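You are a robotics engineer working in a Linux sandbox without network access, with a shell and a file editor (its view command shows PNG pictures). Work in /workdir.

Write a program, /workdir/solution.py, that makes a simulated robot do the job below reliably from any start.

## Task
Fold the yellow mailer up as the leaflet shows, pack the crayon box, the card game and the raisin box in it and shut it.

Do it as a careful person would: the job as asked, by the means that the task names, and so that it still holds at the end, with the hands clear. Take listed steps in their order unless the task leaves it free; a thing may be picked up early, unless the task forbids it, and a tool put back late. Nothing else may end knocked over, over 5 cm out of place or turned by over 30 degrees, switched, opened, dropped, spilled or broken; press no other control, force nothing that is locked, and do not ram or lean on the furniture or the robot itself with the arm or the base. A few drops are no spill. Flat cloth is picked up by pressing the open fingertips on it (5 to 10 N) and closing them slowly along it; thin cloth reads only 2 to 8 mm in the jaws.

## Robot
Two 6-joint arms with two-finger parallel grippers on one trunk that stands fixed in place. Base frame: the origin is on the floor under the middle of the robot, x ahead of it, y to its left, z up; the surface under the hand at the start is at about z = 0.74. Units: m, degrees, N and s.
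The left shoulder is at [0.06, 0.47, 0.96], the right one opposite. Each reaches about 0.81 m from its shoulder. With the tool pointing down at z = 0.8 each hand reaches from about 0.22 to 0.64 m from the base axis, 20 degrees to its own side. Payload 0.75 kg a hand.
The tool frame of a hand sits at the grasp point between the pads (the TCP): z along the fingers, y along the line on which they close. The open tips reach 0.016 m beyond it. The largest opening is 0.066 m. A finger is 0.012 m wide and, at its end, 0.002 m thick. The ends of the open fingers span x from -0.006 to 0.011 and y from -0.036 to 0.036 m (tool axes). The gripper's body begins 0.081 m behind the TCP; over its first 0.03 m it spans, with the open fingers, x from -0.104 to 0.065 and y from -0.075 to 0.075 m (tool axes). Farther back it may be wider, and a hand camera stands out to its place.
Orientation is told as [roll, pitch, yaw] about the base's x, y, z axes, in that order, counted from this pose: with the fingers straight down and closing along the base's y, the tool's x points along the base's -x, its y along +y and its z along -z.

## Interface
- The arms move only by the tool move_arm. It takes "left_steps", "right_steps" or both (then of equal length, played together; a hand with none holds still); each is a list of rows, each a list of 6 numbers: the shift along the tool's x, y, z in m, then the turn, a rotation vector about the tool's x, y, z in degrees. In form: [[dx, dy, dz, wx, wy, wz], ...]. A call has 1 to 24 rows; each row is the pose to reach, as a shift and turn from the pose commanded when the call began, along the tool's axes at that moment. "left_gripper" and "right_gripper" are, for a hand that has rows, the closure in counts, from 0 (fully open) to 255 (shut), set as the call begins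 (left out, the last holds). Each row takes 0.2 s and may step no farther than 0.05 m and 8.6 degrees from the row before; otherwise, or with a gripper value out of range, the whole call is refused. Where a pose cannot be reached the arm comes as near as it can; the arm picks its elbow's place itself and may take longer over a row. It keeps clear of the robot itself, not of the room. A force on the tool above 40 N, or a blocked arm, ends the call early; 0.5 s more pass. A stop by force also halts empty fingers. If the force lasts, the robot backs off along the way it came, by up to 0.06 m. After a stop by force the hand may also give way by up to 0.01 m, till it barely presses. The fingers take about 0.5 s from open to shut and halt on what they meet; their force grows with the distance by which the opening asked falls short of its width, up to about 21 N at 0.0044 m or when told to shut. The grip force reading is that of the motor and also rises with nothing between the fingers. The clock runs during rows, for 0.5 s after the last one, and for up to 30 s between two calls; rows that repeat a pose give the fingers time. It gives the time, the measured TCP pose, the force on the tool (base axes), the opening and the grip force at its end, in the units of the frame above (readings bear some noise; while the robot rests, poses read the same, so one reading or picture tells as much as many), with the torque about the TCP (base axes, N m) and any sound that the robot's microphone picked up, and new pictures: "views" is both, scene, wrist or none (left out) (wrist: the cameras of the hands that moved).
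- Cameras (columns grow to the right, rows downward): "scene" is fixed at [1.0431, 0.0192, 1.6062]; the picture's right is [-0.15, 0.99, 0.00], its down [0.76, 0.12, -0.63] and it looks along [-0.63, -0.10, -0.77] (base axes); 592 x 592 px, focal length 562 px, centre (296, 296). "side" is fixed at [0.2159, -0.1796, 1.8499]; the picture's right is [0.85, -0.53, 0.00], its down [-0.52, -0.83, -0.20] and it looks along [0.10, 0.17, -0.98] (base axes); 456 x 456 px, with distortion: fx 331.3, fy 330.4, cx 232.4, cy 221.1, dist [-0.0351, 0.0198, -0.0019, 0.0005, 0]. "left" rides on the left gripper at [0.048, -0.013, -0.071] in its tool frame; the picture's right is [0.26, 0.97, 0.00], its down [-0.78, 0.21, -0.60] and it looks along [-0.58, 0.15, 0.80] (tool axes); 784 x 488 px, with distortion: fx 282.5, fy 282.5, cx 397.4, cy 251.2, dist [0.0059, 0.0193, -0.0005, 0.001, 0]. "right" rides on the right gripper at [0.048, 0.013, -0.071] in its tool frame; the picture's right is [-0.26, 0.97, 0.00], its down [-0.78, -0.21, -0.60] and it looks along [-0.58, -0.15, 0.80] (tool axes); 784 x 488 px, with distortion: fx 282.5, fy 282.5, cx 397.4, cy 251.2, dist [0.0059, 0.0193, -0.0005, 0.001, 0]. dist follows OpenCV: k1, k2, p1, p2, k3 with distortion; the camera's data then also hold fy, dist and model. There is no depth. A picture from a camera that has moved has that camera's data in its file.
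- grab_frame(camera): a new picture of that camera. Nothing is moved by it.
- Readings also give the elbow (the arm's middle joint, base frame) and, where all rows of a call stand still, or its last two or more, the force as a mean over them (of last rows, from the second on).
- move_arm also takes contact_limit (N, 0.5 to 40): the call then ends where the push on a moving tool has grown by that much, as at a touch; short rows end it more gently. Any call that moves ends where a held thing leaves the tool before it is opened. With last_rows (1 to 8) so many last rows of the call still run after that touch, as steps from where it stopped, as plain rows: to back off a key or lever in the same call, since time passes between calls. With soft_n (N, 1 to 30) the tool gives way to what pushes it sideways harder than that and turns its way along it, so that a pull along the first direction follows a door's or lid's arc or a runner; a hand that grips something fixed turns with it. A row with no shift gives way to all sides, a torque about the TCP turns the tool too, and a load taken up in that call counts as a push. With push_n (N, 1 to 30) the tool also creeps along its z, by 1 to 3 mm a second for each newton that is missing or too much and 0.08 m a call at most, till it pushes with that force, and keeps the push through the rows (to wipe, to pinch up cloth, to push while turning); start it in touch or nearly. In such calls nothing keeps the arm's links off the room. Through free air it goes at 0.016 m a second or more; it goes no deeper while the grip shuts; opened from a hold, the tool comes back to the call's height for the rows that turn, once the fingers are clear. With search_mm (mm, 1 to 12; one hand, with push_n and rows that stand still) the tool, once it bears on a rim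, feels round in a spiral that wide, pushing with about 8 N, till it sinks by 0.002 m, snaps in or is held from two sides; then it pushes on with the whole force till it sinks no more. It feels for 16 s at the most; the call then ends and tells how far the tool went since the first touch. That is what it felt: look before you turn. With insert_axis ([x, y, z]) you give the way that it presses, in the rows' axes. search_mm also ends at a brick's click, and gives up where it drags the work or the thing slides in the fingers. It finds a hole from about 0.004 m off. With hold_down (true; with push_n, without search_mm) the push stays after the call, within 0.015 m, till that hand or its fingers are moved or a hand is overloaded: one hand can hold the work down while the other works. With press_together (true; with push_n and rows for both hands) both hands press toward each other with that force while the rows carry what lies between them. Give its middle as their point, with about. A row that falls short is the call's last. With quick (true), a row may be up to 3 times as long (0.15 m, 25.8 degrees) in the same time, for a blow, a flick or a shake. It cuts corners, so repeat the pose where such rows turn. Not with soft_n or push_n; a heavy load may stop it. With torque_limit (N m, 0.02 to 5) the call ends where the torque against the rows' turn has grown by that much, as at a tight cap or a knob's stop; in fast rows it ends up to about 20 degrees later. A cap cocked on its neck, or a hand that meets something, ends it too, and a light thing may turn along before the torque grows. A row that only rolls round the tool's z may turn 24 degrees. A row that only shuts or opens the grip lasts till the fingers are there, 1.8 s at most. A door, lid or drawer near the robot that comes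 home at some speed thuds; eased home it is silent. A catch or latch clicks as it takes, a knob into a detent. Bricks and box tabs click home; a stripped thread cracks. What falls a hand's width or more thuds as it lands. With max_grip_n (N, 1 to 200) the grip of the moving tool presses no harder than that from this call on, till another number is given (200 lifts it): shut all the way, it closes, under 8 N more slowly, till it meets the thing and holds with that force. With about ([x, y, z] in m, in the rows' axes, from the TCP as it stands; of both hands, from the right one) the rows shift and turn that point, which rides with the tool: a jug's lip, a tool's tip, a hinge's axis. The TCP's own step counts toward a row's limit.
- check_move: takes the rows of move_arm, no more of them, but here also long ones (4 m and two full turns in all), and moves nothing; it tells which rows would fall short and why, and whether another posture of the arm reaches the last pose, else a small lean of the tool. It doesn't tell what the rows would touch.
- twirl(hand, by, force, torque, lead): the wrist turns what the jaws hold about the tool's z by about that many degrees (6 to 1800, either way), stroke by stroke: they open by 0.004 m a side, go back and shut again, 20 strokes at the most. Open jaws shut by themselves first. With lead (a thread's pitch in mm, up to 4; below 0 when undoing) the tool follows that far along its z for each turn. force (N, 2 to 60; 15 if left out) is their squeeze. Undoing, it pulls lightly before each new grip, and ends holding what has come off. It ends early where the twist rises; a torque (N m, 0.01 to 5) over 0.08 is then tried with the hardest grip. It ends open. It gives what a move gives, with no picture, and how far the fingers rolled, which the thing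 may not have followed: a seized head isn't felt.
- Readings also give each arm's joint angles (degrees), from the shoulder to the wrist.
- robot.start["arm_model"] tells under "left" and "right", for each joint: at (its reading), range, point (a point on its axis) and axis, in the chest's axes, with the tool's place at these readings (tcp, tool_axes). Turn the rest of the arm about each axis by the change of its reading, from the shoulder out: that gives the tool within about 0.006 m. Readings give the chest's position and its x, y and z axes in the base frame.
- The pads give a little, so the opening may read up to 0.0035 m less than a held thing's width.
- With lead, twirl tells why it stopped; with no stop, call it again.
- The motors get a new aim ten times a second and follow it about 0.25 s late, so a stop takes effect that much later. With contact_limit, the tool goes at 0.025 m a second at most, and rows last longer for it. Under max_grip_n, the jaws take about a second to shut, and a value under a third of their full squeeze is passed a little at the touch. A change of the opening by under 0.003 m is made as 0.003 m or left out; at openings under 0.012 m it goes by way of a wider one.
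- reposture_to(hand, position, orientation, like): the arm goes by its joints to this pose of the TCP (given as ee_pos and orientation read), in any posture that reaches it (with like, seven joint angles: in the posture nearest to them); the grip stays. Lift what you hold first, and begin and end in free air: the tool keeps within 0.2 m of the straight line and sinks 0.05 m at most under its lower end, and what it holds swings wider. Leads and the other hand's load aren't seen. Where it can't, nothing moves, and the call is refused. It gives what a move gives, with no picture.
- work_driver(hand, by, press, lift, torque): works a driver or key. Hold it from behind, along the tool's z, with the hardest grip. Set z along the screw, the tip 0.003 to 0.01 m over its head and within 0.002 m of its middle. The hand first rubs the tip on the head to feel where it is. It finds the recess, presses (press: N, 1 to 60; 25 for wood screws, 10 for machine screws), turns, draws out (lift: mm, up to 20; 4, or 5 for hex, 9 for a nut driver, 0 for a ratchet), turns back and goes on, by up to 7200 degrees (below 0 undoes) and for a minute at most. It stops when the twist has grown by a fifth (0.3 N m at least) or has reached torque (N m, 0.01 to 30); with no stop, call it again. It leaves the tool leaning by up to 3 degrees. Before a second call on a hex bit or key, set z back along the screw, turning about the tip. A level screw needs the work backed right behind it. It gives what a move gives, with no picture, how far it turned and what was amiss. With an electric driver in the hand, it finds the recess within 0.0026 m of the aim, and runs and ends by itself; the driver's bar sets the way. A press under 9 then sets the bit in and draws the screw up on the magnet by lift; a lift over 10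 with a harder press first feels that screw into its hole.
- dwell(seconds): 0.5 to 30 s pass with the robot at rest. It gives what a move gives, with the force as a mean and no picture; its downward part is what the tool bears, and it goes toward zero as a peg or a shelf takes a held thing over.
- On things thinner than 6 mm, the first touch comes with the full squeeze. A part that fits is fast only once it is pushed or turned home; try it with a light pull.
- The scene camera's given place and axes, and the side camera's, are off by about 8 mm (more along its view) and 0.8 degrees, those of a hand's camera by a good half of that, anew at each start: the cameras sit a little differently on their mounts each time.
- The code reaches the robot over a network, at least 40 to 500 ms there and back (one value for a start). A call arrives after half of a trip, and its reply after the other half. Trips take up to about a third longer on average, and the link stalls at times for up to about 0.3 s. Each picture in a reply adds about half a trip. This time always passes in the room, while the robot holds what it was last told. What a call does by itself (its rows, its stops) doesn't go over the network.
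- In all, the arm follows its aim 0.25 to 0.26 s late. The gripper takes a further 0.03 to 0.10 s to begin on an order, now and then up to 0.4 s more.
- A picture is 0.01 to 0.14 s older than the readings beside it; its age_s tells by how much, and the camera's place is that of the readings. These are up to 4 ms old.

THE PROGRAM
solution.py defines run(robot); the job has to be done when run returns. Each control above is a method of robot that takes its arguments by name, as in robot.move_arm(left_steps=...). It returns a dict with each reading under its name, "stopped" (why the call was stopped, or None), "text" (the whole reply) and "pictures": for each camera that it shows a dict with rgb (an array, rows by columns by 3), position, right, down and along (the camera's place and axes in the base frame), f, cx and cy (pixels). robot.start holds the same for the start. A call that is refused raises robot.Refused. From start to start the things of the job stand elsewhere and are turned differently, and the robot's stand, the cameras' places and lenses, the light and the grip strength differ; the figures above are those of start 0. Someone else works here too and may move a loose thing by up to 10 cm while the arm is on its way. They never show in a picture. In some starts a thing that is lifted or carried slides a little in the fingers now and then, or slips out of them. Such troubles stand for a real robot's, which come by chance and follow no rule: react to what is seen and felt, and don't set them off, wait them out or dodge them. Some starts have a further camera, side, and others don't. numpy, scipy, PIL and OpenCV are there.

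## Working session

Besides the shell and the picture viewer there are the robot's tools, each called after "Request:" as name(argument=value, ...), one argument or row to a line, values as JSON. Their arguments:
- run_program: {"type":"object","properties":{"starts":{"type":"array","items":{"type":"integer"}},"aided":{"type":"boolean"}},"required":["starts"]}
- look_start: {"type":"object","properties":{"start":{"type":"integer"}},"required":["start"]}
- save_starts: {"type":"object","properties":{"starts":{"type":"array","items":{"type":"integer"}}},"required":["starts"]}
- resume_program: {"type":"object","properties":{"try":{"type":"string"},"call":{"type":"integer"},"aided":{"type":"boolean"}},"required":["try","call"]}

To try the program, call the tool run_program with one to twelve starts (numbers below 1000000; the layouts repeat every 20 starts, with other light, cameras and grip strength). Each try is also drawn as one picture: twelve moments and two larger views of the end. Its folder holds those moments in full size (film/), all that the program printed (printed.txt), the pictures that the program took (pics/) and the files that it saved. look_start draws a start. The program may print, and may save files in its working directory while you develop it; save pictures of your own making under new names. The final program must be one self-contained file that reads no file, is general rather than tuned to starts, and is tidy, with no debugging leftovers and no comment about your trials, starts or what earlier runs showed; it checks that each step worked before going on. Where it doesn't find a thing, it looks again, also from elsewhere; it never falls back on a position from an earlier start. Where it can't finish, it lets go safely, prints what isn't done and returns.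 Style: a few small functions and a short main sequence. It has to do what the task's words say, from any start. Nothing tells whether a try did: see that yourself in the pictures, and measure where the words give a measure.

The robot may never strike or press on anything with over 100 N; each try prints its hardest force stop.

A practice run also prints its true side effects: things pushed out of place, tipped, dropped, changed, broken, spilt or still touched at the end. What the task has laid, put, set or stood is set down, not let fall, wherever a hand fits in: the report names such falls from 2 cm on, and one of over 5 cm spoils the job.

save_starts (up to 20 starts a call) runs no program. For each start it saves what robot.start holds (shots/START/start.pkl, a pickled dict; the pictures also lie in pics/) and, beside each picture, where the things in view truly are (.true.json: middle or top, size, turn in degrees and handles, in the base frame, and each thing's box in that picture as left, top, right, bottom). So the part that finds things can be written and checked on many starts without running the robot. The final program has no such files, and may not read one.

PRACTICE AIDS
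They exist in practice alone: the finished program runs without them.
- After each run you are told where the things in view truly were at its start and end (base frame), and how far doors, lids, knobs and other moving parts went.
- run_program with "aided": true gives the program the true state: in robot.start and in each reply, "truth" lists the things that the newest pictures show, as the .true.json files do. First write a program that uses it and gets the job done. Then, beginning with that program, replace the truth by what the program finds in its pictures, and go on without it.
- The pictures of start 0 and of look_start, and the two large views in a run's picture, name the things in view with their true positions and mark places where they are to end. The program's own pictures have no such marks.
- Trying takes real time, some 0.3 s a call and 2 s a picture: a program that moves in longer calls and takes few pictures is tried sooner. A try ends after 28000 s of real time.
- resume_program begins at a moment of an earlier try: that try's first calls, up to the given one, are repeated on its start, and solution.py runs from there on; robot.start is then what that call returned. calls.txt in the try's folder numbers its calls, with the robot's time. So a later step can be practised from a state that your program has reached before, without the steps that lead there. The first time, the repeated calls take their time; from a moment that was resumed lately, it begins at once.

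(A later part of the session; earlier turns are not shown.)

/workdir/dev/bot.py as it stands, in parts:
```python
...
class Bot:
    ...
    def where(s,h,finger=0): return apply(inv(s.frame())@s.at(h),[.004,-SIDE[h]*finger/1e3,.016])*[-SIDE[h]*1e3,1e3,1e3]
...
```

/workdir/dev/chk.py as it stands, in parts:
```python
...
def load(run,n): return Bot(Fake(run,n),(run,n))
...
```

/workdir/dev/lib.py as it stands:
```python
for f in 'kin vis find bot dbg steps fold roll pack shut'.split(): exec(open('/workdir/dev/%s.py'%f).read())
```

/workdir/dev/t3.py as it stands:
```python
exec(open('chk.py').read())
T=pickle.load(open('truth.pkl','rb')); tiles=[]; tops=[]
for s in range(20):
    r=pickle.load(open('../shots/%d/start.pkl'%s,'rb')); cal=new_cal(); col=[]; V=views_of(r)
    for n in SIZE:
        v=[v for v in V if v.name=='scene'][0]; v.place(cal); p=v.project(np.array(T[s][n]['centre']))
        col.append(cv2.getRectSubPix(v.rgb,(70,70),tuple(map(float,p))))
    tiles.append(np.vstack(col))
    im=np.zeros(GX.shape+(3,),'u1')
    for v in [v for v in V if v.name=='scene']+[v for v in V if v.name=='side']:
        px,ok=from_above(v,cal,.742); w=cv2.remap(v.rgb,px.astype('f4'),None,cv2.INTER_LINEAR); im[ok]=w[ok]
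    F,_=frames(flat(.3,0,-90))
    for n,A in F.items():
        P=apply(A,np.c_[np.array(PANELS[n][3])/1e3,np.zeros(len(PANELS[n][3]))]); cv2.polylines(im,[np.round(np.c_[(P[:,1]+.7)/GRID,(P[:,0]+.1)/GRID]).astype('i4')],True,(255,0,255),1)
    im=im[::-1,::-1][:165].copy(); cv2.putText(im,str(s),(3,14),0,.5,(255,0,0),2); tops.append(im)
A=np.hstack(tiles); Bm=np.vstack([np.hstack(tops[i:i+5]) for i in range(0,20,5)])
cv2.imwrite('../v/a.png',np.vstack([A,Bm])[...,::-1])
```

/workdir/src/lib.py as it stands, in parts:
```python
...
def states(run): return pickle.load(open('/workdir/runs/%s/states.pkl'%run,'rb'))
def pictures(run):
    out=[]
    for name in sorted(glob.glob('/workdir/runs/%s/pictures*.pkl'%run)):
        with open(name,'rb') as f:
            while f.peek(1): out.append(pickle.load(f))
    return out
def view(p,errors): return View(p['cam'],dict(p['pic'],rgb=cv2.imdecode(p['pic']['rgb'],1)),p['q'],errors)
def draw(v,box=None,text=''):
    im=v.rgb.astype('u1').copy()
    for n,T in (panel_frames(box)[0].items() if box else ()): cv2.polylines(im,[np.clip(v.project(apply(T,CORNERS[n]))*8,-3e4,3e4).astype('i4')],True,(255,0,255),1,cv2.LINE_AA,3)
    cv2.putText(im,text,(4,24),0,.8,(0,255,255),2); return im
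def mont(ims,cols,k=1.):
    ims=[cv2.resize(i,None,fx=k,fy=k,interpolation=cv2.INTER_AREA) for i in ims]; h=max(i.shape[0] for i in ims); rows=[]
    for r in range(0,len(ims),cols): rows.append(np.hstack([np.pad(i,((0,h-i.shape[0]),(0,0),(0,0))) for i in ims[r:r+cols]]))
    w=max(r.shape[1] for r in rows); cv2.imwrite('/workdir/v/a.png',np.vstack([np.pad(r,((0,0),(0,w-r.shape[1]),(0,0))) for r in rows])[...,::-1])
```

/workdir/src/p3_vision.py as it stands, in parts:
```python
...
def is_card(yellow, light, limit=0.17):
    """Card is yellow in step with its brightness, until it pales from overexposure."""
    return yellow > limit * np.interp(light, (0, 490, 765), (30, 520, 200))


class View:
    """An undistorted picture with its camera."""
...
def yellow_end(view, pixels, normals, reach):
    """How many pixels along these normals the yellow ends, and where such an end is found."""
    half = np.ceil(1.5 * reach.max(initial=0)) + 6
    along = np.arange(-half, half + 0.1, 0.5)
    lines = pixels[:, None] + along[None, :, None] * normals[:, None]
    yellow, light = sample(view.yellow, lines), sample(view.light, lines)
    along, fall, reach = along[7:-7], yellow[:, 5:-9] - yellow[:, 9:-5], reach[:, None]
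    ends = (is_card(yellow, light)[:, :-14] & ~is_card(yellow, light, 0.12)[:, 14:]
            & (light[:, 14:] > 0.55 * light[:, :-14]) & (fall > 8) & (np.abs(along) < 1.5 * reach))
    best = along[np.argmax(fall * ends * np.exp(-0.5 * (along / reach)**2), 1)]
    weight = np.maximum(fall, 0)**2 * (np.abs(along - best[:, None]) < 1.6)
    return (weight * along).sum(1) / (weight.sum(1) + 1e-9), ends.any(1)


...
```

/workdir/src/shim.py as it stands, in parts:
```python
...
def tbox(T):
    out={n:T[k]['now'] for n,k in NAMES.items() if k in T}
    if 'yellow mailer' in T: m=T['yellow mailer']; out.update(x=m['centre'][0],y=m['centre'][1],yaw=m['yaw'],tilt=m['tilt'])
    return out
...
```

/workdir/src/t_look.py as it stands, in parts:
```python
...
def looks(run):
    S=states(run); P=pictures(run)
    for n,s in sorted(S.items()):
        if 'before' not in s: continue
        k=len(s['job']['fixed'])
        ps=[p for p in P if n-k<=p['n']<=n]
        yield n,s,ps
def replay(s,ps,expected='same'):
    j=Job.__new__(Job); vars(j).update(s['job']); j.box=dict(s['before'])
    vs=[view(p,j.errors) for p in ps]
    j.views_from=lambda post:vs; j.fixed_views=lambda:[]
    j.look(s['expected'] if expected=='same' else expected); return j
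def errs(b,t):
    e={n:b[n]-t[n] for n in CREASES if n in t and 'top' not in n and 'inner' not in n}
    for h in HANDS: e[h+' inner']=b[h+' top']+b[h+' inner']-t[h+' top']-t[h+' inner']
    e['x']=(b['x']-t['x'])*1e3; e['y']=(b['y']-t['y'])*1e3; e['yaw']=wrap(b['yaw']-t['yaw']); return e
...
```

```bash
cd /workdir; ls src runs | head -150; cat src/lib.py src/t_look.py src/t2.py src/t3.py src/shim.py src/ed.py
```

```text
runs:
002_start0
003_start4
004_start5
005_start12
005_start8
006_start5
007_start5
008_start5
009_start12
010_start2
010_start3
011_start16
011_start3
012_start3
013_start16
014_start16
015_start16
016_start16
017_start16
018_start16
019_start16
020_start16
021_start16
022_start16
023_start16
024_start16
025_start16
026_start16
027_start16
028_start16
029_start16
030_start16
031_start16
032_start16
033_start16
034_start16
035_start16
036_start16
037_start16
038_start16
039_start16
040_start16
041_start16
042_start16
043_start16
044_start16
045_start16
046_start16
047_start16
048_start16
049_start16
050_start16
051_start16
052_start16
053_start16
054_start16
055_start16
056_start16
057_start16
058_start16
059_start16
060_start16
061_start16
062_start16
063_start16
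064_start16
065_start16
066_start16
067_start16
068_start16
069_start16
070_start17
070_start3
071_start0
071_start3
071_start9
072_start0
073_start0
074_start0
075_start0
075_start12
075_start13
075_start16
075_start17
075_start20
075_start5
075_start9
076_start0
076_start12
076_start13
076_start16
076_start17
076_start20
076_start5
076_start9
077_start0
078_start0
079_start0
080_start0
081_start0
082_start12
083_start0
083_start12
083_start13
083_start16
083_start17
083_start20
083_start5
083_start9
084_start0
084_start1
084_start2
084_start3
084_start4
084_start5
084_start6
084_start7
085_start1
085_start10
085_start11
085_start14
085_start15
085_start18
085_start19
085_start8
086_start18
086_start19
086_start23
086_start24
086_start25
086_start26
086_start32
086_start33

src:
clear.py
e.py
ed.py
leaf.pkl
lg
lib.py
mk
mock.py
mocklay.py
p1_arm.py
p2_model.py
p3_vision.py
p4_job.py
p5_move.py
import sys,pickle,glob,time
for f in sorted(glob.glob('/workdir/src/p?_*.py')): exec(compile(open(f).read(),f,'exec'))
exec(open('/workdir/src/clear.py').read()); np.set_printoptions(suppress=True,precision=1,linewidth=170)
def states(run): return pickle.load(open('/workdir/runs/%s/states.pkl'%run,'rb'))
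def pictures(run):
    out=[]
    for name in sorted(glob.glob('/workdir/runs/%s/pictures*.pkl'%run)):
        with open(name,'rb') as f:
            while f.peek(1): out.append(pickle.load(f))
    return out
def view(p,errors): return View(p['cam'],dict(p['pic'],rgb=cv2.imdecode(p['pic']['rgb'],1)),p['q'],errors)
def draw(v,box=None,text=''):
    im=v.rgb.astype('u1').copy()
    for n,T in (panel_frames(box)[0].items() if box else ()): cv2.polylines(im,[np.clip(v.project(apply(T,CORNERS[n]))*8,-3e4,3e4).astype('i4')],True,(255,0,255),1,cv2.LINE_AA,3)
    cv2.putText(im,text,(4,24),0,.8,(0,255,255),2); return im
def mont(ims,cols,k=1.):
    ims=[cv2.resize(i,None,fx=k,fy=k,interpolation=cv2.INTER_AREA) for i in ims]; h=max(i.shape[0] for i in ims); rows=[]
    for r in range(0,len(ims),cols): rows.append(np.hstack([np.pad(i,((0,h-i.shape[0]),(0,0),(0,0))) for i in ims[r:r+cols]]))
    w=max(r.shape[1] for r in rows); cv2.imwrite('/workdir/v/a.png',np.vstack([np.pad(r,((0,0),(0,w-r.shape[1]),(0,0))) for r in rows])[...,::-1])
# offline replay of Job.look on saved runs:  t_look.py 075_start16 ... [n=..]
from lib import *
exec(open('shim.py').read().split('def who')[0])
def looks(run):
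    S=states(run); P=pictures(run)
    for n,s in sorted(S.items()):
        if 'before' not in s: continue
        k=len(s['job']['fixed'])
        ps=[p for p in P if n-k<=p['n']<=n]
        yield n,s,ps
def replay(s,ps,expected='same'):
    j=Job.__new__(Job); vars(j).update(s['job']); j.box=dict(s['before'])
    vs=[view(p,j.errors) for p in ps]
    j.views_from=lambda post:vs; j.fixed_views=lambda:[]
    j.look(s['expected'] if expected=='same' else expected); return j
def errs(b,t):
    e={n:b[n]-t[n] for n in CREASES if n in t and 'top' not in n and 'inner' not in n}
    for h in HANDS: e[h+' inner']=b[h+' top']+b[h+' inner']-t[h+' top']-t[h+' inner']
    e['x']=(b['x']-t['x'])*1e3; e['y']=(b['y']-t['y'])*1e3; e['yaw']=wrap(b['yaw']-t['yaw']); return e
if __name__=='__main__':
    for run in sys.argv[1:]:
        bad=0;tot=0;t0=time.time();mine=old=None
        for n,s,ps in looks(run):
            if mine: s['before']={k:mine[k] if old[k]==v else v for k,v in s['before'].items()}
            old=s['job']['box']; e=s['expected'] or {}
            if run<'076' and e.get('back',99)<60: e.update({'lid':0,'left back_ear':88,'right back_ear':88})
            if run<'076' and list(e)==['front']: e.update({'right front_ear':14})
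            j=replay(s,ps); mine=j.box; t=tbox(s['truth']); e=errs(j.box,t); tot+=1
            lim=lambda k:4 if k in('x','y','front','back') else 2 if k=='yaw' else 8
            w={k:v for k,v in e.items() if abs(v)>lim(k)}
            if w: bad+=1; print(run,n,len(ps),'t%s'%t['tilt'],' '.join('%s=%.0f(%.0f)'%(abbr(k),v+(t[k] if k in CREASES else 0),t[k] if k in CREASES else 0) for k,v in w.items()),'| exp',' '.join(abbr(k) for k in s['expected'] or {}),flush=True)
        print(run,bad,'/',tot,'%.1f s each'%((time.time()-t0)/max(tot,1)))
from t_look import *
for run in sys.argv[1:]:
    run=run.replace('_','_start'); mine=None; out=[]
    for n,s,ps in looks(run):
        e=s['expected'] or {}
        if not('left top' in s['job']['locked'] and (mine or 'tuck' in e)): continue
        s['job']['locked'].update(front=89.5,back=90)
        if mine: s['before']={k:mine[k] if old[k]==v else v for k,v in s['before'].items()}
        old=s['job']['box']; j=replay(s,ps); mine=j.box; t=tbox(s['truth'])
        out.append('%d:'%n+' '.join('%s=%.0f(%.0f)'%(abbr(k),mine[k],t[k]) for k in CREASES if k in e or abs(mine[k]-t[k])>6)+' dx%.0f'%((mine['x']-t['x'])*1e3))
    print(run,' | '.join(out),flush=True)
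from t_look import *
ims=[]
for a in sys.argv[1:]:
    run,N=a.replace('_','_start').split(':')
    for n,s,ps in looks(run):
        if n!=int(N): continue
        b=s['job']['box']; t=tbox(s['truth']); tb={**b,**{k:t[k] for k in CREASES}}
        for p in ps:
            v=view(p,s['job']['errors']); c=v.project(np.vstack([apply(T,CORNERS[n]) for n,T in panel_frames(tb)[0].items()])); lo=np.maximum(c.min(0)-15,0).astype(int); hi=(c.max(0)+15).astype(int)
            im=draw(v,tb)[lo[1]:hi[1],lo[0]:hi[0]]; ev=np.repeat((v.evidence()*120+128).astype('u1')[...,None],3,2)[lo[1]:hi[1],lo[0]:hi[0]]
            im=np.vstack([im,ev]); k=min(300/im.shape[1],560/im.shape[0]); ims.append(cv2.resize(im,None,fx=k,fy=k))
        while len(ims)%4: ims.append(np.zeros((4,4,3),'u1'))
mont(ims,4)

# ---- debugging shim
import pickle,sys,copy,time,traceback
class D: n=0; truth={}; job=None; states={}; looks=[]; pend=[]; part=0; size=0; log=None; trace=None
NAMES={'front':'front wall','back':'back wall','lid':'lid','tuck':'tuck flap'}
for _h in HANDS: NAMES.update({_h+' '+a:_h+' '+b for a,b in (('front_ear','front ear'),('back_ear','back ear'),('wing','lid wing'),('outer','outer wall'),('top','wall top'),('inner','inner wall'))})
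def tbox(T):
    out={n:T[k]['now'] for n,k in NAMES.items() if k in T}
    if 'yellow mailer' in T: m=T['yellow mailer']; out.update(x=m['centre'][0],y=m['centre'][1],yaw=m['yaw'],tilt=m['tilt'])
    return out
def who():
    f=sys._getframe(2); n=[]
    while f: n.append((f.f_code.co_name,f.f_lineno-f.f_code.co_firstlineno)); f=f.f_back
    return '<'.join(['%s:%d'%x for x in n if x[0][0] not in '_<' and x[0] not in('move','fly','play','jaws','attempt','crease','wait','views_from','fixed_views')][:2])
def say(*a):
    for f in (D.log,D.trace): print(D.n,*a,file=f,flush=True)
def _call(s,name,_f=Arms.call,**k):
    try: r=_f(s,name,**k)
    except Mishap as m: say('REFUSED',m); raise
    D.n+=1; old=tbox(D.truth); oi={n:D.truth.get(n) for n in CARTONS}
    D.truth.update({x['name'].replace('yellow mailer ',''):x for x in r.get('truth') or []}); t=tbox(D.truth)
    for c,p in (r.get('pictures') or {}).items():
        jpg=cv2.imencode('.jpg',p['rgb'],[cv2.IMWRITE_JPEG_QUALITY,93,cv2.IMWRITE_JPEG_SAMPLING_FACTOR,cv2.IMWRITE_JPEG_SAMPLING_FACTOR_444])[1]; D.size+=len(jpg)
        with open('pictures%d.pkl'%(D.size//3e7),'ab') as f: pickle.dump(dict(n=D.n,cam=c,pic=dict(p,rgb=jpg),q=s.joints(c) if c in HANDS else None,truth=t,items={n:D.truth.get(n) for n in CARTONS}),f)
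    ch=' '.join('%s=%.0f'%(abbr(n),t[n]) for n in CREASES if n in t and round(t[n])!=round(old.get(n,0)))
    if any(t.get(n)!=old.get(n) for n in('x','y','yaw','tilt')): ch+=' @%.0f,%.0f,%.0f,t%s'%(t['x']*1e3,t['y']*1e3,t['yaw'],t['tilt'])
    for n,o in oi.items():
        i=D.truth.get(n)
        if i and (not o or (i['centre'],i['yaw'])!=(o['centre'],o['yaw'])): ch+=' %s%s,%s,t%s'%(n[:4],[round(x*1e3) for x in i['centre']],i['yaw'],i['tilt'])
    if name!='grab_frame' or ch:
        lag=''
        for h in HANDS:
            if D.job and D.job.box and (h+'_steps' in k or k.get('hand')==h):
                H=D.job.hands[h]; lag+=' %s%s'%(h[0],(H.local(H.at()[:3,3])-H.local(H.goal()[:3,3])).round().astype(int).tolist())+('w%.1f'%H.opening() if h+'_gripper' in k else '')
        print(D.n,who(),lag.replace(', ',','),'|',ch,r.get('heard') or '',file=D.trace,flush=True)
    if r.get('stopped') or 'short' in r['text']: say('STOP',who(),r.get('stopped'),[l[:200] for l in r['text'].split('\n') if 'short' in l])
    return r
Arms.call=_call
def keep(j,**extra):
    D.states[D.n]=copy.deepcopy(dict(job={k:v for k,v in vars(j).items() if k not in('arms','hands','views')},arm={h:vars(a) for h,a in j.arms.arm.items()},
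        arms=dict(clicks=j.arms.clicks,unsure=j.arms.unsure),bearing={h:x.bearing for h,x in j.hands.items()},truth=D.truth,
        reading={k:v for k,v in j.arms.reading.items() if k not in('pictures','text','arm_model','truth')},**extra))
    D.states[D.n]['job']['leaflet']=np.packbits(j.leaflet)
def compare(j,keys):
    t=tbox(D.truth); b=j.box
    return ' '.join('%s=%.0f(%.0f)'%(abbr(n),b[n],t.get(n,np.nan)) for n in CREASES if n in keys or abs(b[n]-t.get(n,b[n]))>8 or n in('front','back') and b[n]>5)+' @%.0f,%.0f,%.1f (%.0f,%.0f,%.0f)'%(b['x']*1e3,b['y']*1e3,b['yaw'],t.get('x',0)*1e3,t.get('y',0)*1e3,t.get('yaw',0))
def _look(j,expected=(),_f=Job.look,**k):
    before=dict(j.box); _f(j,expected,**k); say('  look',compare(j,expected or {})); keep(j,before=before,expected=expected)
Job.look=_look
def _survey(j,_f=Job.survey):
    _f(j); say('survey',compare(j,()),'z%.1f'%(j.floor*1e3),{h[0]:j.errors[h][6:].round(1).tolist() for h in HANDS}); keep(j)
    print('bias',{h:a.bias.round(2) for h,a in j.arms.arm.items()},file=D.trace)
Job.survey=_survey
def _attempt(j,what,action,done,*a,_f=Job.attempt,**k):
    def _act():
        say(what,'t=%.0f'%j.arms.reading['time_s'])
        try: action()
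        except Mishap as m: say('  MISHAP',m,[x.name for x in traceback.extract_tb(sys.exc_info()[2])][2:6]); raise
    try: return _f(j,what,_act,done,*a,**k)
    except (Failure,Mishap) as e: say('FAILURE',e); raise
Job.attempt=_attempt
def _hmove(h,*a,_f=Hand.move,**k):
    r=_f(h,*a,**k); keep(h.job); return r
Hand.move=_hmove
def restore(j,s):
    vars(j).update(s['job']); j.leaflet=np.unpackbits(j.leaflet)[:CELLS[...,0].size].reshape(CELLS.shape[:2])>0; vars(j.arms).update(s['arms']); D.truth=s['truth']
    for h in HANDS: vars(j.arms.arm[h]).update(s['arm'][h]); j.hands[h].bearing=s['bearing'][h]
def _init(j,robot,_f=Job.__init__):
    S=[(pickle.load(open('/workdir/runs/%s/states.pkl'%r.replace('_','_start'),'rb'))[n],n) for r,n in RESUME]
    s,n=min(S,key=lambda s:abs(s[0]['reading']['time_s']-robot.start['time_s']),default=(None,0))
    if s: robot.start={**s['reading'],'pictures':{},**robot.start}
    _f(j,robot); D.job=j
    if s: restore(j,s); D.n=n
Job.__init__=_init
RESUME=[]; steps=None
def run(robot,_f=run):
    D.log,D.trace=open('log.txt','w'),open('trace.txt','w'); t0=time.time()
    try: steps(Job(robot)) if steps else _f(robot)
    except (Failure,Mishap) as e: say('FAILURE',e); print('FAILURE',e)
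    finally:
        say('end t=%.0f real=%.0f cpu=%.0f'%(D.job.arms.reading['time_s'],time.time()-t0,time.process_time())); pickle.dump(D.states,open('states.pkl','wb'))
import re
def sub(f,a,b,n=1):
    f='/workdir/src/'+f; s=open(f).read(); assert s.count(a)>=1,('missing',a); assert n!=1 or s.count(a)==1,('many',a); open(f,'w').write(s.replace(a,b))
def fn(f,name,new):
    """replace a top-level function or a method"""
    f='/workdir/src/'+f; s=open(f).read(); m=re.search(r'^( *)def %s\(.*\n(?:(?:\1 .*)?\n)*'%name,s,re.M); assert m,name
    tail=m.group(0)[len(m.group(0).rstrip('\n')):]
    open(f,'w').write(s[:m.start()]+(new.strip('\n')+tail if new else '')+s[m.end():])
```

```bash
cd /workdir/src; ./lg 086_24 | tail -30; python t3.py 086_24:226
```

```text
== 086_24
13 survey  (267,53,-87) z741.0
13 sliding blank ->  (296,4,-90)
35 survey  (296,4,-90) z740.6
35 left back_ear -> LBE=17(17) (295,2,-91)
55 left back_ear -> LBE=95(93) (294,0,-91)
75 right back_ear -> RBE=17(17) (295,-1,-91)
95 right back_ear -> RBE=100(95) (294,1,-91)
115 raising back -> back=47(47) lid=-0(-0) LBE=90(88) RBE=92(87) (401,-2,-91)
137 right front_ear -> back=47(46) RFE=20(20) (400,-1,-91)
157 front -> front=5(8) back=45(45) RFE=22(20) (397,6,-91)
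178 front -> front=19(22) back=45(45) (393,2,-92)
199 front -> front=73(90) back=44(44) LFE=-9(-23) RFE=1(-21) (394,2,-89)
226 front -> front=59(95) back=44(44) LFE=-11(-40) RFE=-1(-39) (389,7,-88)
250 front -> front=61(95) back=44(44) LFE=-12(-40) RFE=-2(-39) (388,9,-88)
274 front -> front=58(95) back=44(44) LFE=-7(-40) RFE=1(-39) (386,9,-87)
298 FAILURE front did not work
298 end t=876 real=1590 cpu=61
```

View /workdir/v/a.png

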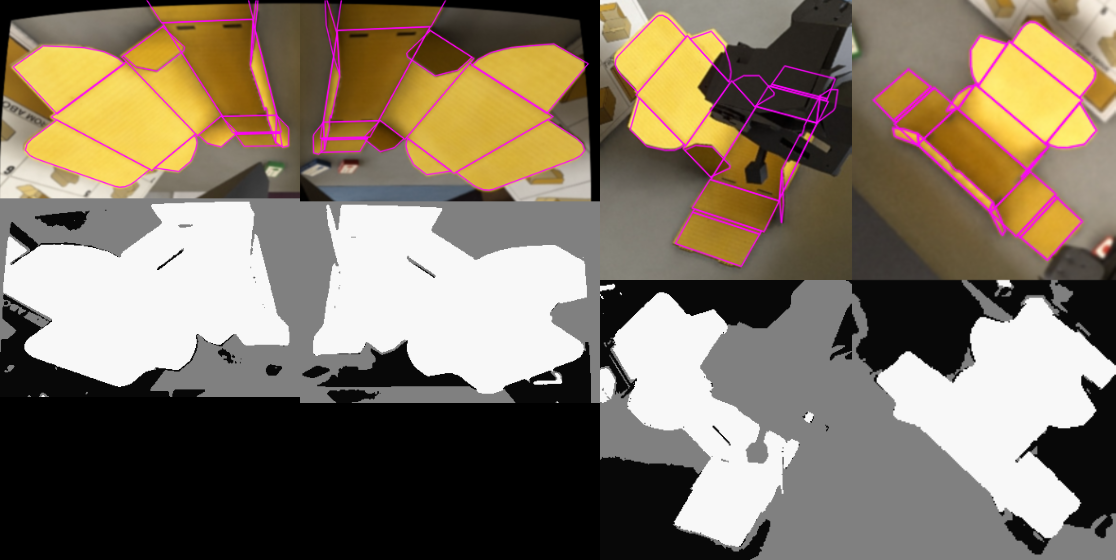

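```bash
cd /workdir/src; cp -r /workdir/src /workdir/dev/src_086; cat > t5.py <<'EOF'
# compare vision variants on saved looks: t5.py variant runs...
from t_look import *
var=sys.argv[1]
import lib,t_look
src=open('p3_vision.py').read()
if 'g' in var:
    def evidence(self):
        card = is_card(self.yellow, self.light)
        usual = np.median(self.light[card]) if card.any() else 270
        return np.where(card, 1, -np.clip((self.light / usual - 0.3) / 0.45, 0, 1)).astype('f4')
    View.evidence=evidence
if 'y' in var:
    import re
    m=re.search(r'def yellow_end.*?\n\n\n',src,re.S).group(0)
    m=m.replace('(light[:, 14:] > 0.55 * light[:, :-14])','(light[:, 14:] > np.minimum(0.55 * light[:, :-14], 0.42*usual(view)))')
    def usual(v):
        if not hasattr(v,'_u'):
            card = is_card(v.yellow, v.light); v._u=np.median(v.light[card]) if card.any() else 270
        return v._u
    lib.usual=usual; exec(m,vars(lib))
res={}
for run in sys.argv[2:]:
    run=run.replace('_','_start'); mine=old=None
    for n,s,ps in looks(run):
        e=s['expected'] or {}
        if 'left top' in s['job']['locked'] and n>0 and 'left outer' not in e: s['job']['locked'].update(front=89.5,back=90)
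        if mine: s['before']={k:mine[k] if old[k]==v else v for k,v in s['before'].items()}
        old=s['job']['box']
        j=replay(s,ps); mine=j.box; t=tbox(s['truth'])
        res[run,n]=(dict(e),errs(j.box,t),t)
pickle.dump(res,open('/tmp/res_%s.pkl'%var,'wb'))
EOF
R="086_24 086_18 086_19 086_25 086_26 086_32 086_33 085_1 085_10 085_14 085_15"
(time python t5.py o $R) 2>&1 | tail -4 & (time python t5.py g $R) 2>&1 | tail -4; wait
```

```text
Still running in the background as job /tmp/bash_jobs.1000/c4cf51eda49d (pid 3128).
```

```bash
cd /workdir/src; ./lg 086_23 | cut -c1-220 | tail -22; ./tr 086_23 60 95 200; grep -l "left the tool\|not in the fingers" ../runs/08[3-6]*/log.txt; grep -h "STOP" ../runs/08[3-6]*/log.txt | grep "left the tool" | awk '{print $3}' | sort | uniq -c
```

```text
== 086_23
13 survey  (310,-9,-100) z740.6
13 sliding blank ->  (303,1,-93)
35 survey  (303,1,-93) z740.6
35 clearing crayon box away
40 STOP pick_up:17<carry:2 stopped in row 3 (left hand): held thing left tool; commanded pose is now measured one []
40   MISHAP stopped in row 3 (left hand): held thing left tool; commanded pose is now measured one ['park', 'carry', 'pick_up', '_hmove'] ->  (303,1,-93)
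46 clearing crayon box away ->  (303,1,-93)
59 clearing card game away
61   MISHAP card game is not where it was ['park', 'carry', 'pick_up'] ->  (303,1,-93)
65 clearing card game away
72 STOP deliver:4<carry:7 stopped in row 5 (right hand): held thing left tool; commanded pose is now measured one []
72   MISHAP card game is not in fingers ['park', 'carry', 'check_hold'] ->  (303,1,-93)
78 clearing card game away
80   MISHAP card game is not where it was ['park', 'carry', 'pick_up'] ->  (303,1,-93)
84 clearing card game away
86   MISHAP card game is not where it was ['park', 'carry', 'pick_up'] ->  (303,1,-93)
90 clearing card game away
92   MISHAP card game is not where it was ['park', 'carry', 'pick_up'] ->  (303,1,-93)
96 FAILURE clearing card game away did not work
96 end t=234 real=443 cpu=42
60 pick_up:10 r[-4,6,2]w65.9
61 pick_up:10 r[-4,3,-1]w65.9 | card[440, -228, 749],50.0 
61 MISHAP the card game is not where it was ['park', 'carry', 'pick_up']
62 withdraw:10 r[-3,-2,6] | card[449, -211, 749],50.0 
65 look @300,1,-93.0 (303,1,-93)
65 clearing the card game away t=161
66 pick_up:10 r[13,-36,49]w65.9
67 pick_up:10 r[-2,1,2]
68 pick_up:10 r[-1,-2,1]w65.9
69 pick_up:15 r[1,-1,-1]
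70 pick_up:16 r[0,0,-1]w53.6 | card[450, -211, 749],50.0 
71 pick_up:17 r[-1,3,1] | card[453, -210, 791],50.0,t1 
72 deliver:4 r[-2,5,1] | card[455, -274, 758],53.0,t21 
72 STOP deliver:4 stopped in row 5 (right hand): the held thing left the tool; the commanded pose is now the measured one []
72 MISHAP the card game is not in the fingers ['park', 'carry', 'check_hold']
74 renew_command:4 r[1,3,5]
78 look @300,1,-93.0 (303,1,-93)
78 clearing the card game away t=194
79 pick_up:10 r[0,0,0]w65.7
80 pick_up:10 r[-1,0,-1]w65.7
80 MISHAP the card game is not where it was ['park', 'carry', 'pick_up']
84 look @300,1,-93.0 (303,1,-93)
84 clearing the card game away t=207
85 pick_up:10 r[3,2,0]w65.7
86 pick_up:10 r[0,-1,-2]w65.7
86 MISHAP the card game is not where it was ['park', 'carry', 'pick_up']
90 look @300,1,-93.0 (303,1,-93)
90 clearing the card game away t=220
91 pick_up:10 r[5,2,1]w65.7
92 pick_up:10 r[2,1,1]w65.7
92 MISHAP the card game is not where it was ['park', 'carry', 'pick_up']
../runs/083_start0/log.txt
../runs/083_start12/log.txt
../runs/083_start13/log.txt
../runs/083_start17/log.txt
../runs/083_start20/log.txt
../runs/083_start9/log.txt
../runs/084_start2/log.txt
../runs/085_start10/log.txt
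../runs/085_start14/log.txt
../runs/085_start15/log.txt
../runs/085_start18/log.txt
../runs/085_start8/log.txt
../runs/086_start18/log.txt
../runs/086_start19/log.txt
../runs/086_start23/log.txt
../runs/086_start25/log.txt
../runs/086_start26/log.txt
../runs/086_start32/log.txt
../runs/086_start33/log.txt
      1 deliver:2<carry:4
      1 deliver:4<carry:7
      1 look:2<close_up:6
      2 pick_up:17<carry:2
      4 press_on:4<shut_lid:15
      4 press_on:4<shut_lid:16
      3 press_on:4<shut_lid:17
      4 press_on:4<wrap_side:12
      1 press_on:4<wrap_side:13
      2 press_on:4<wrap_side:14
      2 shut_lid:15<close_up:6
      1 withdraw:10<carry:8
      1 withdraw:10<withdraw:3
```

```bash
cd /workdir/src; grep "STOP" ../runs/0[78]*/log.txt | grep "left the tool" | grep -v "shut_lid\|wrap_side" | cut -c1-120; grep "not in the fingers\|not where it was\|no room\|no free" ../runs/0[78]*/log.txt | cut -c1-140; python - <<'EOF'
from lib import *
S=states('086_start23'); P=pictures('086_start23')
err=S[78]['job']['errors']
ims=[draw(view(p,err),None,'%d %s'%(p['n'],p['cam'])) for p in P if p['n'] in (76,80,86) and p['cam']=='right']
mont(ims,2,0.8)
EOF
```

```text
../runs/071_start9/log.txt:18 STOP pick_up:17<carry:2 stopped in row 3 (right hand): the held thing left the tool; the c
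../runs/076_start0/log.txt:456 STOP roll_side:25<fold_tray:19 stopped in row 5 (right hand): the held thing left the too
../runs/076_start0/log.txt:479 STOP look:2<fold_tray:19 stopped in row 15 (right hand): the held thing left the tool; th
../runs/083_start12/log.txt:448 STOP withdraw:10<withdraw:3 stopped in row 13 (left hand): the held thing left the tool;
../runs/083_start13/log.txt:42 STOP pick_up:17<carry:2 stopped in row 3 (right hand): the held thing left the tool; the 
../runs/083_start9/log.txt:556 STOP deliver:2<carry:4 stopped in row 10 (left hand): the held thing left the tool; the c
../runs/085_start18/log.txt:600 STOP withdraw:10<carry:8 stopped in row 7 (right hand): the held thing left the tool; th
../runs/085_start8/log.txt:673 STOP look:2<close_up:6 stopped in row 3 (left hand): the held thing left the tool; the co
../runs/086_start23/log.txt:40 STOP pick_up:17<carry:2 stopped in row 3 (left hand): the held thing left the tool; the c
../runs/086_start23/log.txt:72 STOP deliver:4<carry:7 stopped in row 5 (right hand): the held thing left the tool; the c
../runs/070_start17/log.txt:15   MISHAP the card game is not where it was ['park', 'carry', 'pick_up']
../runs/070_start17/log.txt:23   MISHAP the card game is not where it was ['park', 'carry', 'pick_up']
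../runs/070_start17/log.txt:31   MISHAP the card game is not where it was ['park', 'carry', 'pick_up']
../runs/070_start17/log.txt:39   MISHAP the card game is not where it was ['park', 'carry', 'pick_up']
../runs/070_start17/log.txt:48   MISHAP the card game is not where it was ['park', 'carry', 'pick_up']
../runs/070_start3/log.txt:49   MISHAP the card game is not where it was ['park', 'carry', 'pick_up']
../runs/070_start3/log.txt:55   MISHAP the card game is not where it was ['park', 'carry', 'pick_up']
../runs/070_start3/log.txt:61   MISHAP the card game is not where it was ['park', 'carry', 'pick_up']
../runs/070_start3/log.txt:67   MISHAP the card game is not where it was ['park', 'carry', 'pick_up']
../runs/070_start3/log.txt:73   MISHAP the card game is not where it was ['park', 'carry', 'pick_up']
../runs/071_start3/log.txt:75   MISHAP there is no room to grip the raisin box ['park', 'carry', 'pick_up']
../runs/071_start3/log.txt:78   MISHAP there is no room to grip the raisin box ['park', 'carry', 'pick_up']
../runs/071_start3/log.txt:81   MISHAP there is no room to grip the raisin box ['park', 'carry', 'pick_up']
../runs/071_start3/log.txt:84   MISHAP there is no room to grip the raisin box ['park', 'carry', 'pick_up']
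../runs/071_start3/log.txt:87   MISHAP there is no room to grip the raisin box ['park', 'carry', 'pick_up']
../runs/071_start9/log.txt:53   MISHAP there is no free place for the raisin box ['park', 'carry', 'deliver']
../runs/071_start9/log.txt:72   MISHAP there is no free place for the raisin box ['park', 'carry', 'deliver']
../runs/071_start9/log.txt:90   MISHAP there is no free place for the raisin box ['park', 'carry', 'deliver']
../runs/071_start9/log.txt:108   MISHAP there is no free place for the raisin box ['park', 'carry', 'deliver']
../runs/071_start9/log.txt:119   MISHAP the raisin box is not where it was ['park', 'carry', 'pick_up']
../runs/076_start9/log.txt:15   MISHAP the card game is not where it was ['park', 'carry', 'pick_up']
../runs/081_start0/log.txt:569   MISHAP the raisin box is not where it was ['pack', 'carry', 'pick_up']
../runs/083_start17/log.txt:61   MISHAP the raisin box is not where it was ['park', 'carry', 'pick_up']
../runs/083_start9/log.txt:556   MISHAP the crayon box is not in the fingers ['pack', 'carry', 'check_hold']
../runs/085_start1/log.txt:499   MISHAP the crayon box is not where it was ['pack', 'carry', 'pick_up']
../runs/085_start11/log.txt:473   MISHAP the card game is not where it was ['pack', 'carry', 'pick_up']
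../runs/085_start11/log.txt:510   MISHAP there is no room to grip the raisin box ['pack', 'park', 'carry', 'pick_up']
../runs/085_start11/log.txt:513   MISHAP there is no room to grip the raisin box ['pack', 'park', 'carry', 'pick_up']
../runs/085_start11/log.txt:516   MISHAP there is no room to grip the raisin box ['pack', 'park', 'carry', 'pick_up']
../runs/085_start11/log.txt:519   MISHAP there is no room to grip the raisin box ['pack', 'park', 'carry', 'pick_up']
../runs/086_start18/log.txt:510   MISHAP the card game is not where it was ['pack', 'carry', 'pick_up']
../runs/086_start19/log.txt:61   MISHAP the raisin box is not where it was ['park', 'carry', 'pick_up']
../runs/086_start23/log.txt:61   MISHAP the card game is not where it was ['park', 'carry', 'pick_up']
../runs/086_start23/log.txt:72   MISHAP the card game is not in the fingers ['park', 'carry', 'check_hold']
../runs/086_start23/log.txt:80   MISHAP the card game is not where it was ['park', 'carry', 'pick_up']
../runs/086_start23/log.txt:86   MISHAP the card game is not where it was ['park', 'carry', 'pick_up']
../runs/086_start23/log.txt:92   MISHAP the card game is not where it was ['park', 'carry', 'pick_up']
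```

View /workdir/v/a.png

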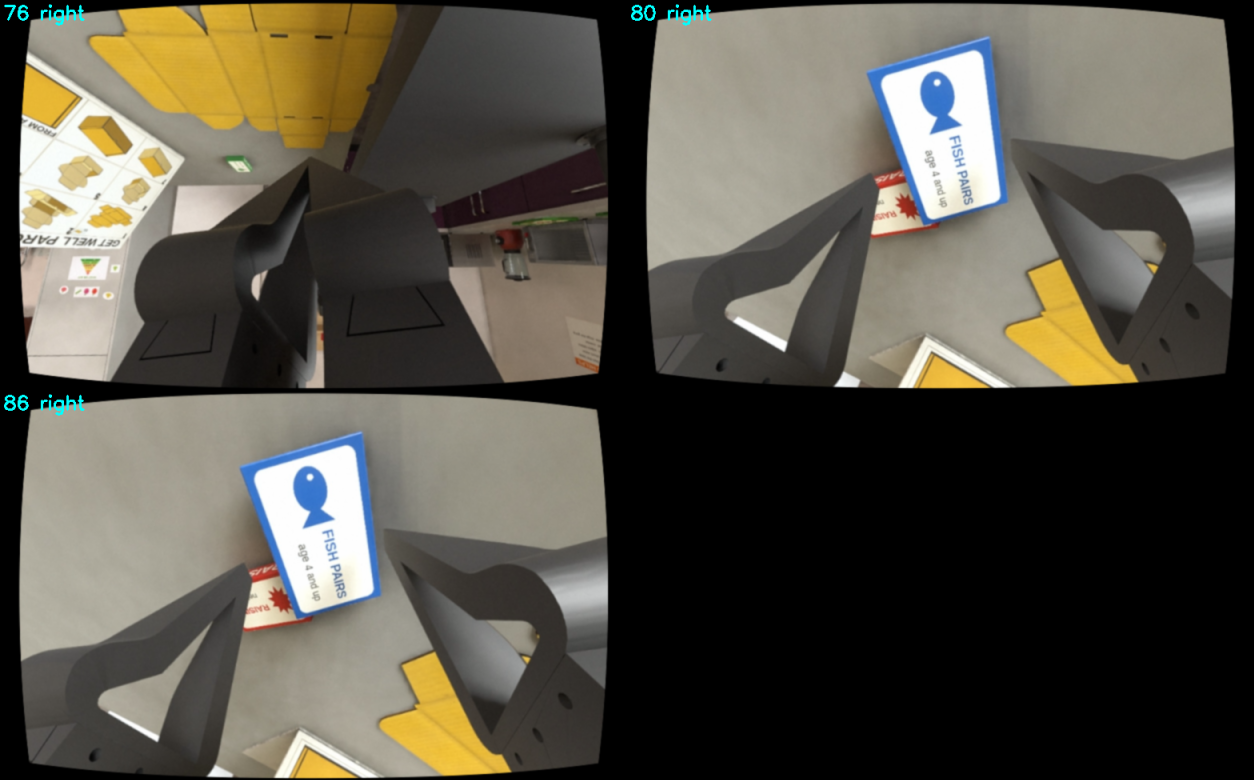

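```bash
cd /workdir/src; sleep 120; cat /tmp/bash_jobs.1000/c4cf51eda49d/stdout; ls -la /tmp/res_*; cat > t6.py <<'EOF'
import pickle,sys,numpy as np
R={v:pickle.load(open('/tmp/res_%s.pkl'%v,'rb')) for v in sys.argv[1:]}
def kind(k): return k.split()[-1]
for v,res in R.items():
    E={}
    for (run,n),(exp,e,t) in res.items():
        if t['tilt'] and t['tilt']>3: continue
        for k,x in e.items():
            if k in exp or k in('x','y','yaw'): E.setdefault(kind(k),[]).append((x,run,n,t.get(k)))
    print('==',v)
    for k,l in E.items():
        a=np.array([x[0] for x in l]); w=sorted(l,key=lambda x:-abs(x[0]))[:4]
        print('%-10s n=%3d mean %5.1f med|.| %4.1f p90 %4.1f '%(k,len(a),a.mean(),np.median(abs(a)),np.percentile(abs(a),90)),' '.join('%s:%d %+.0f'%(r[1].replace('start',''),r[2],r[0])+('' if len(k)<4 and k!='lid' else '(%.0f)'%r[3]) for r in w))
EOF
```

```text
real	11m53.743s
user	11m48.582s
sys	0m0.557s

real	11m54.392s
user	11m49.557s
sys	0m0.621s
-rw-r--r-- 1 agent agent 186351 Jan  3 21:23 /tmp/res_g.pkl
-rw-r--r-- 1 agent agent 186351 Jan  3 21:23 /tmp/res_o.pkl
```

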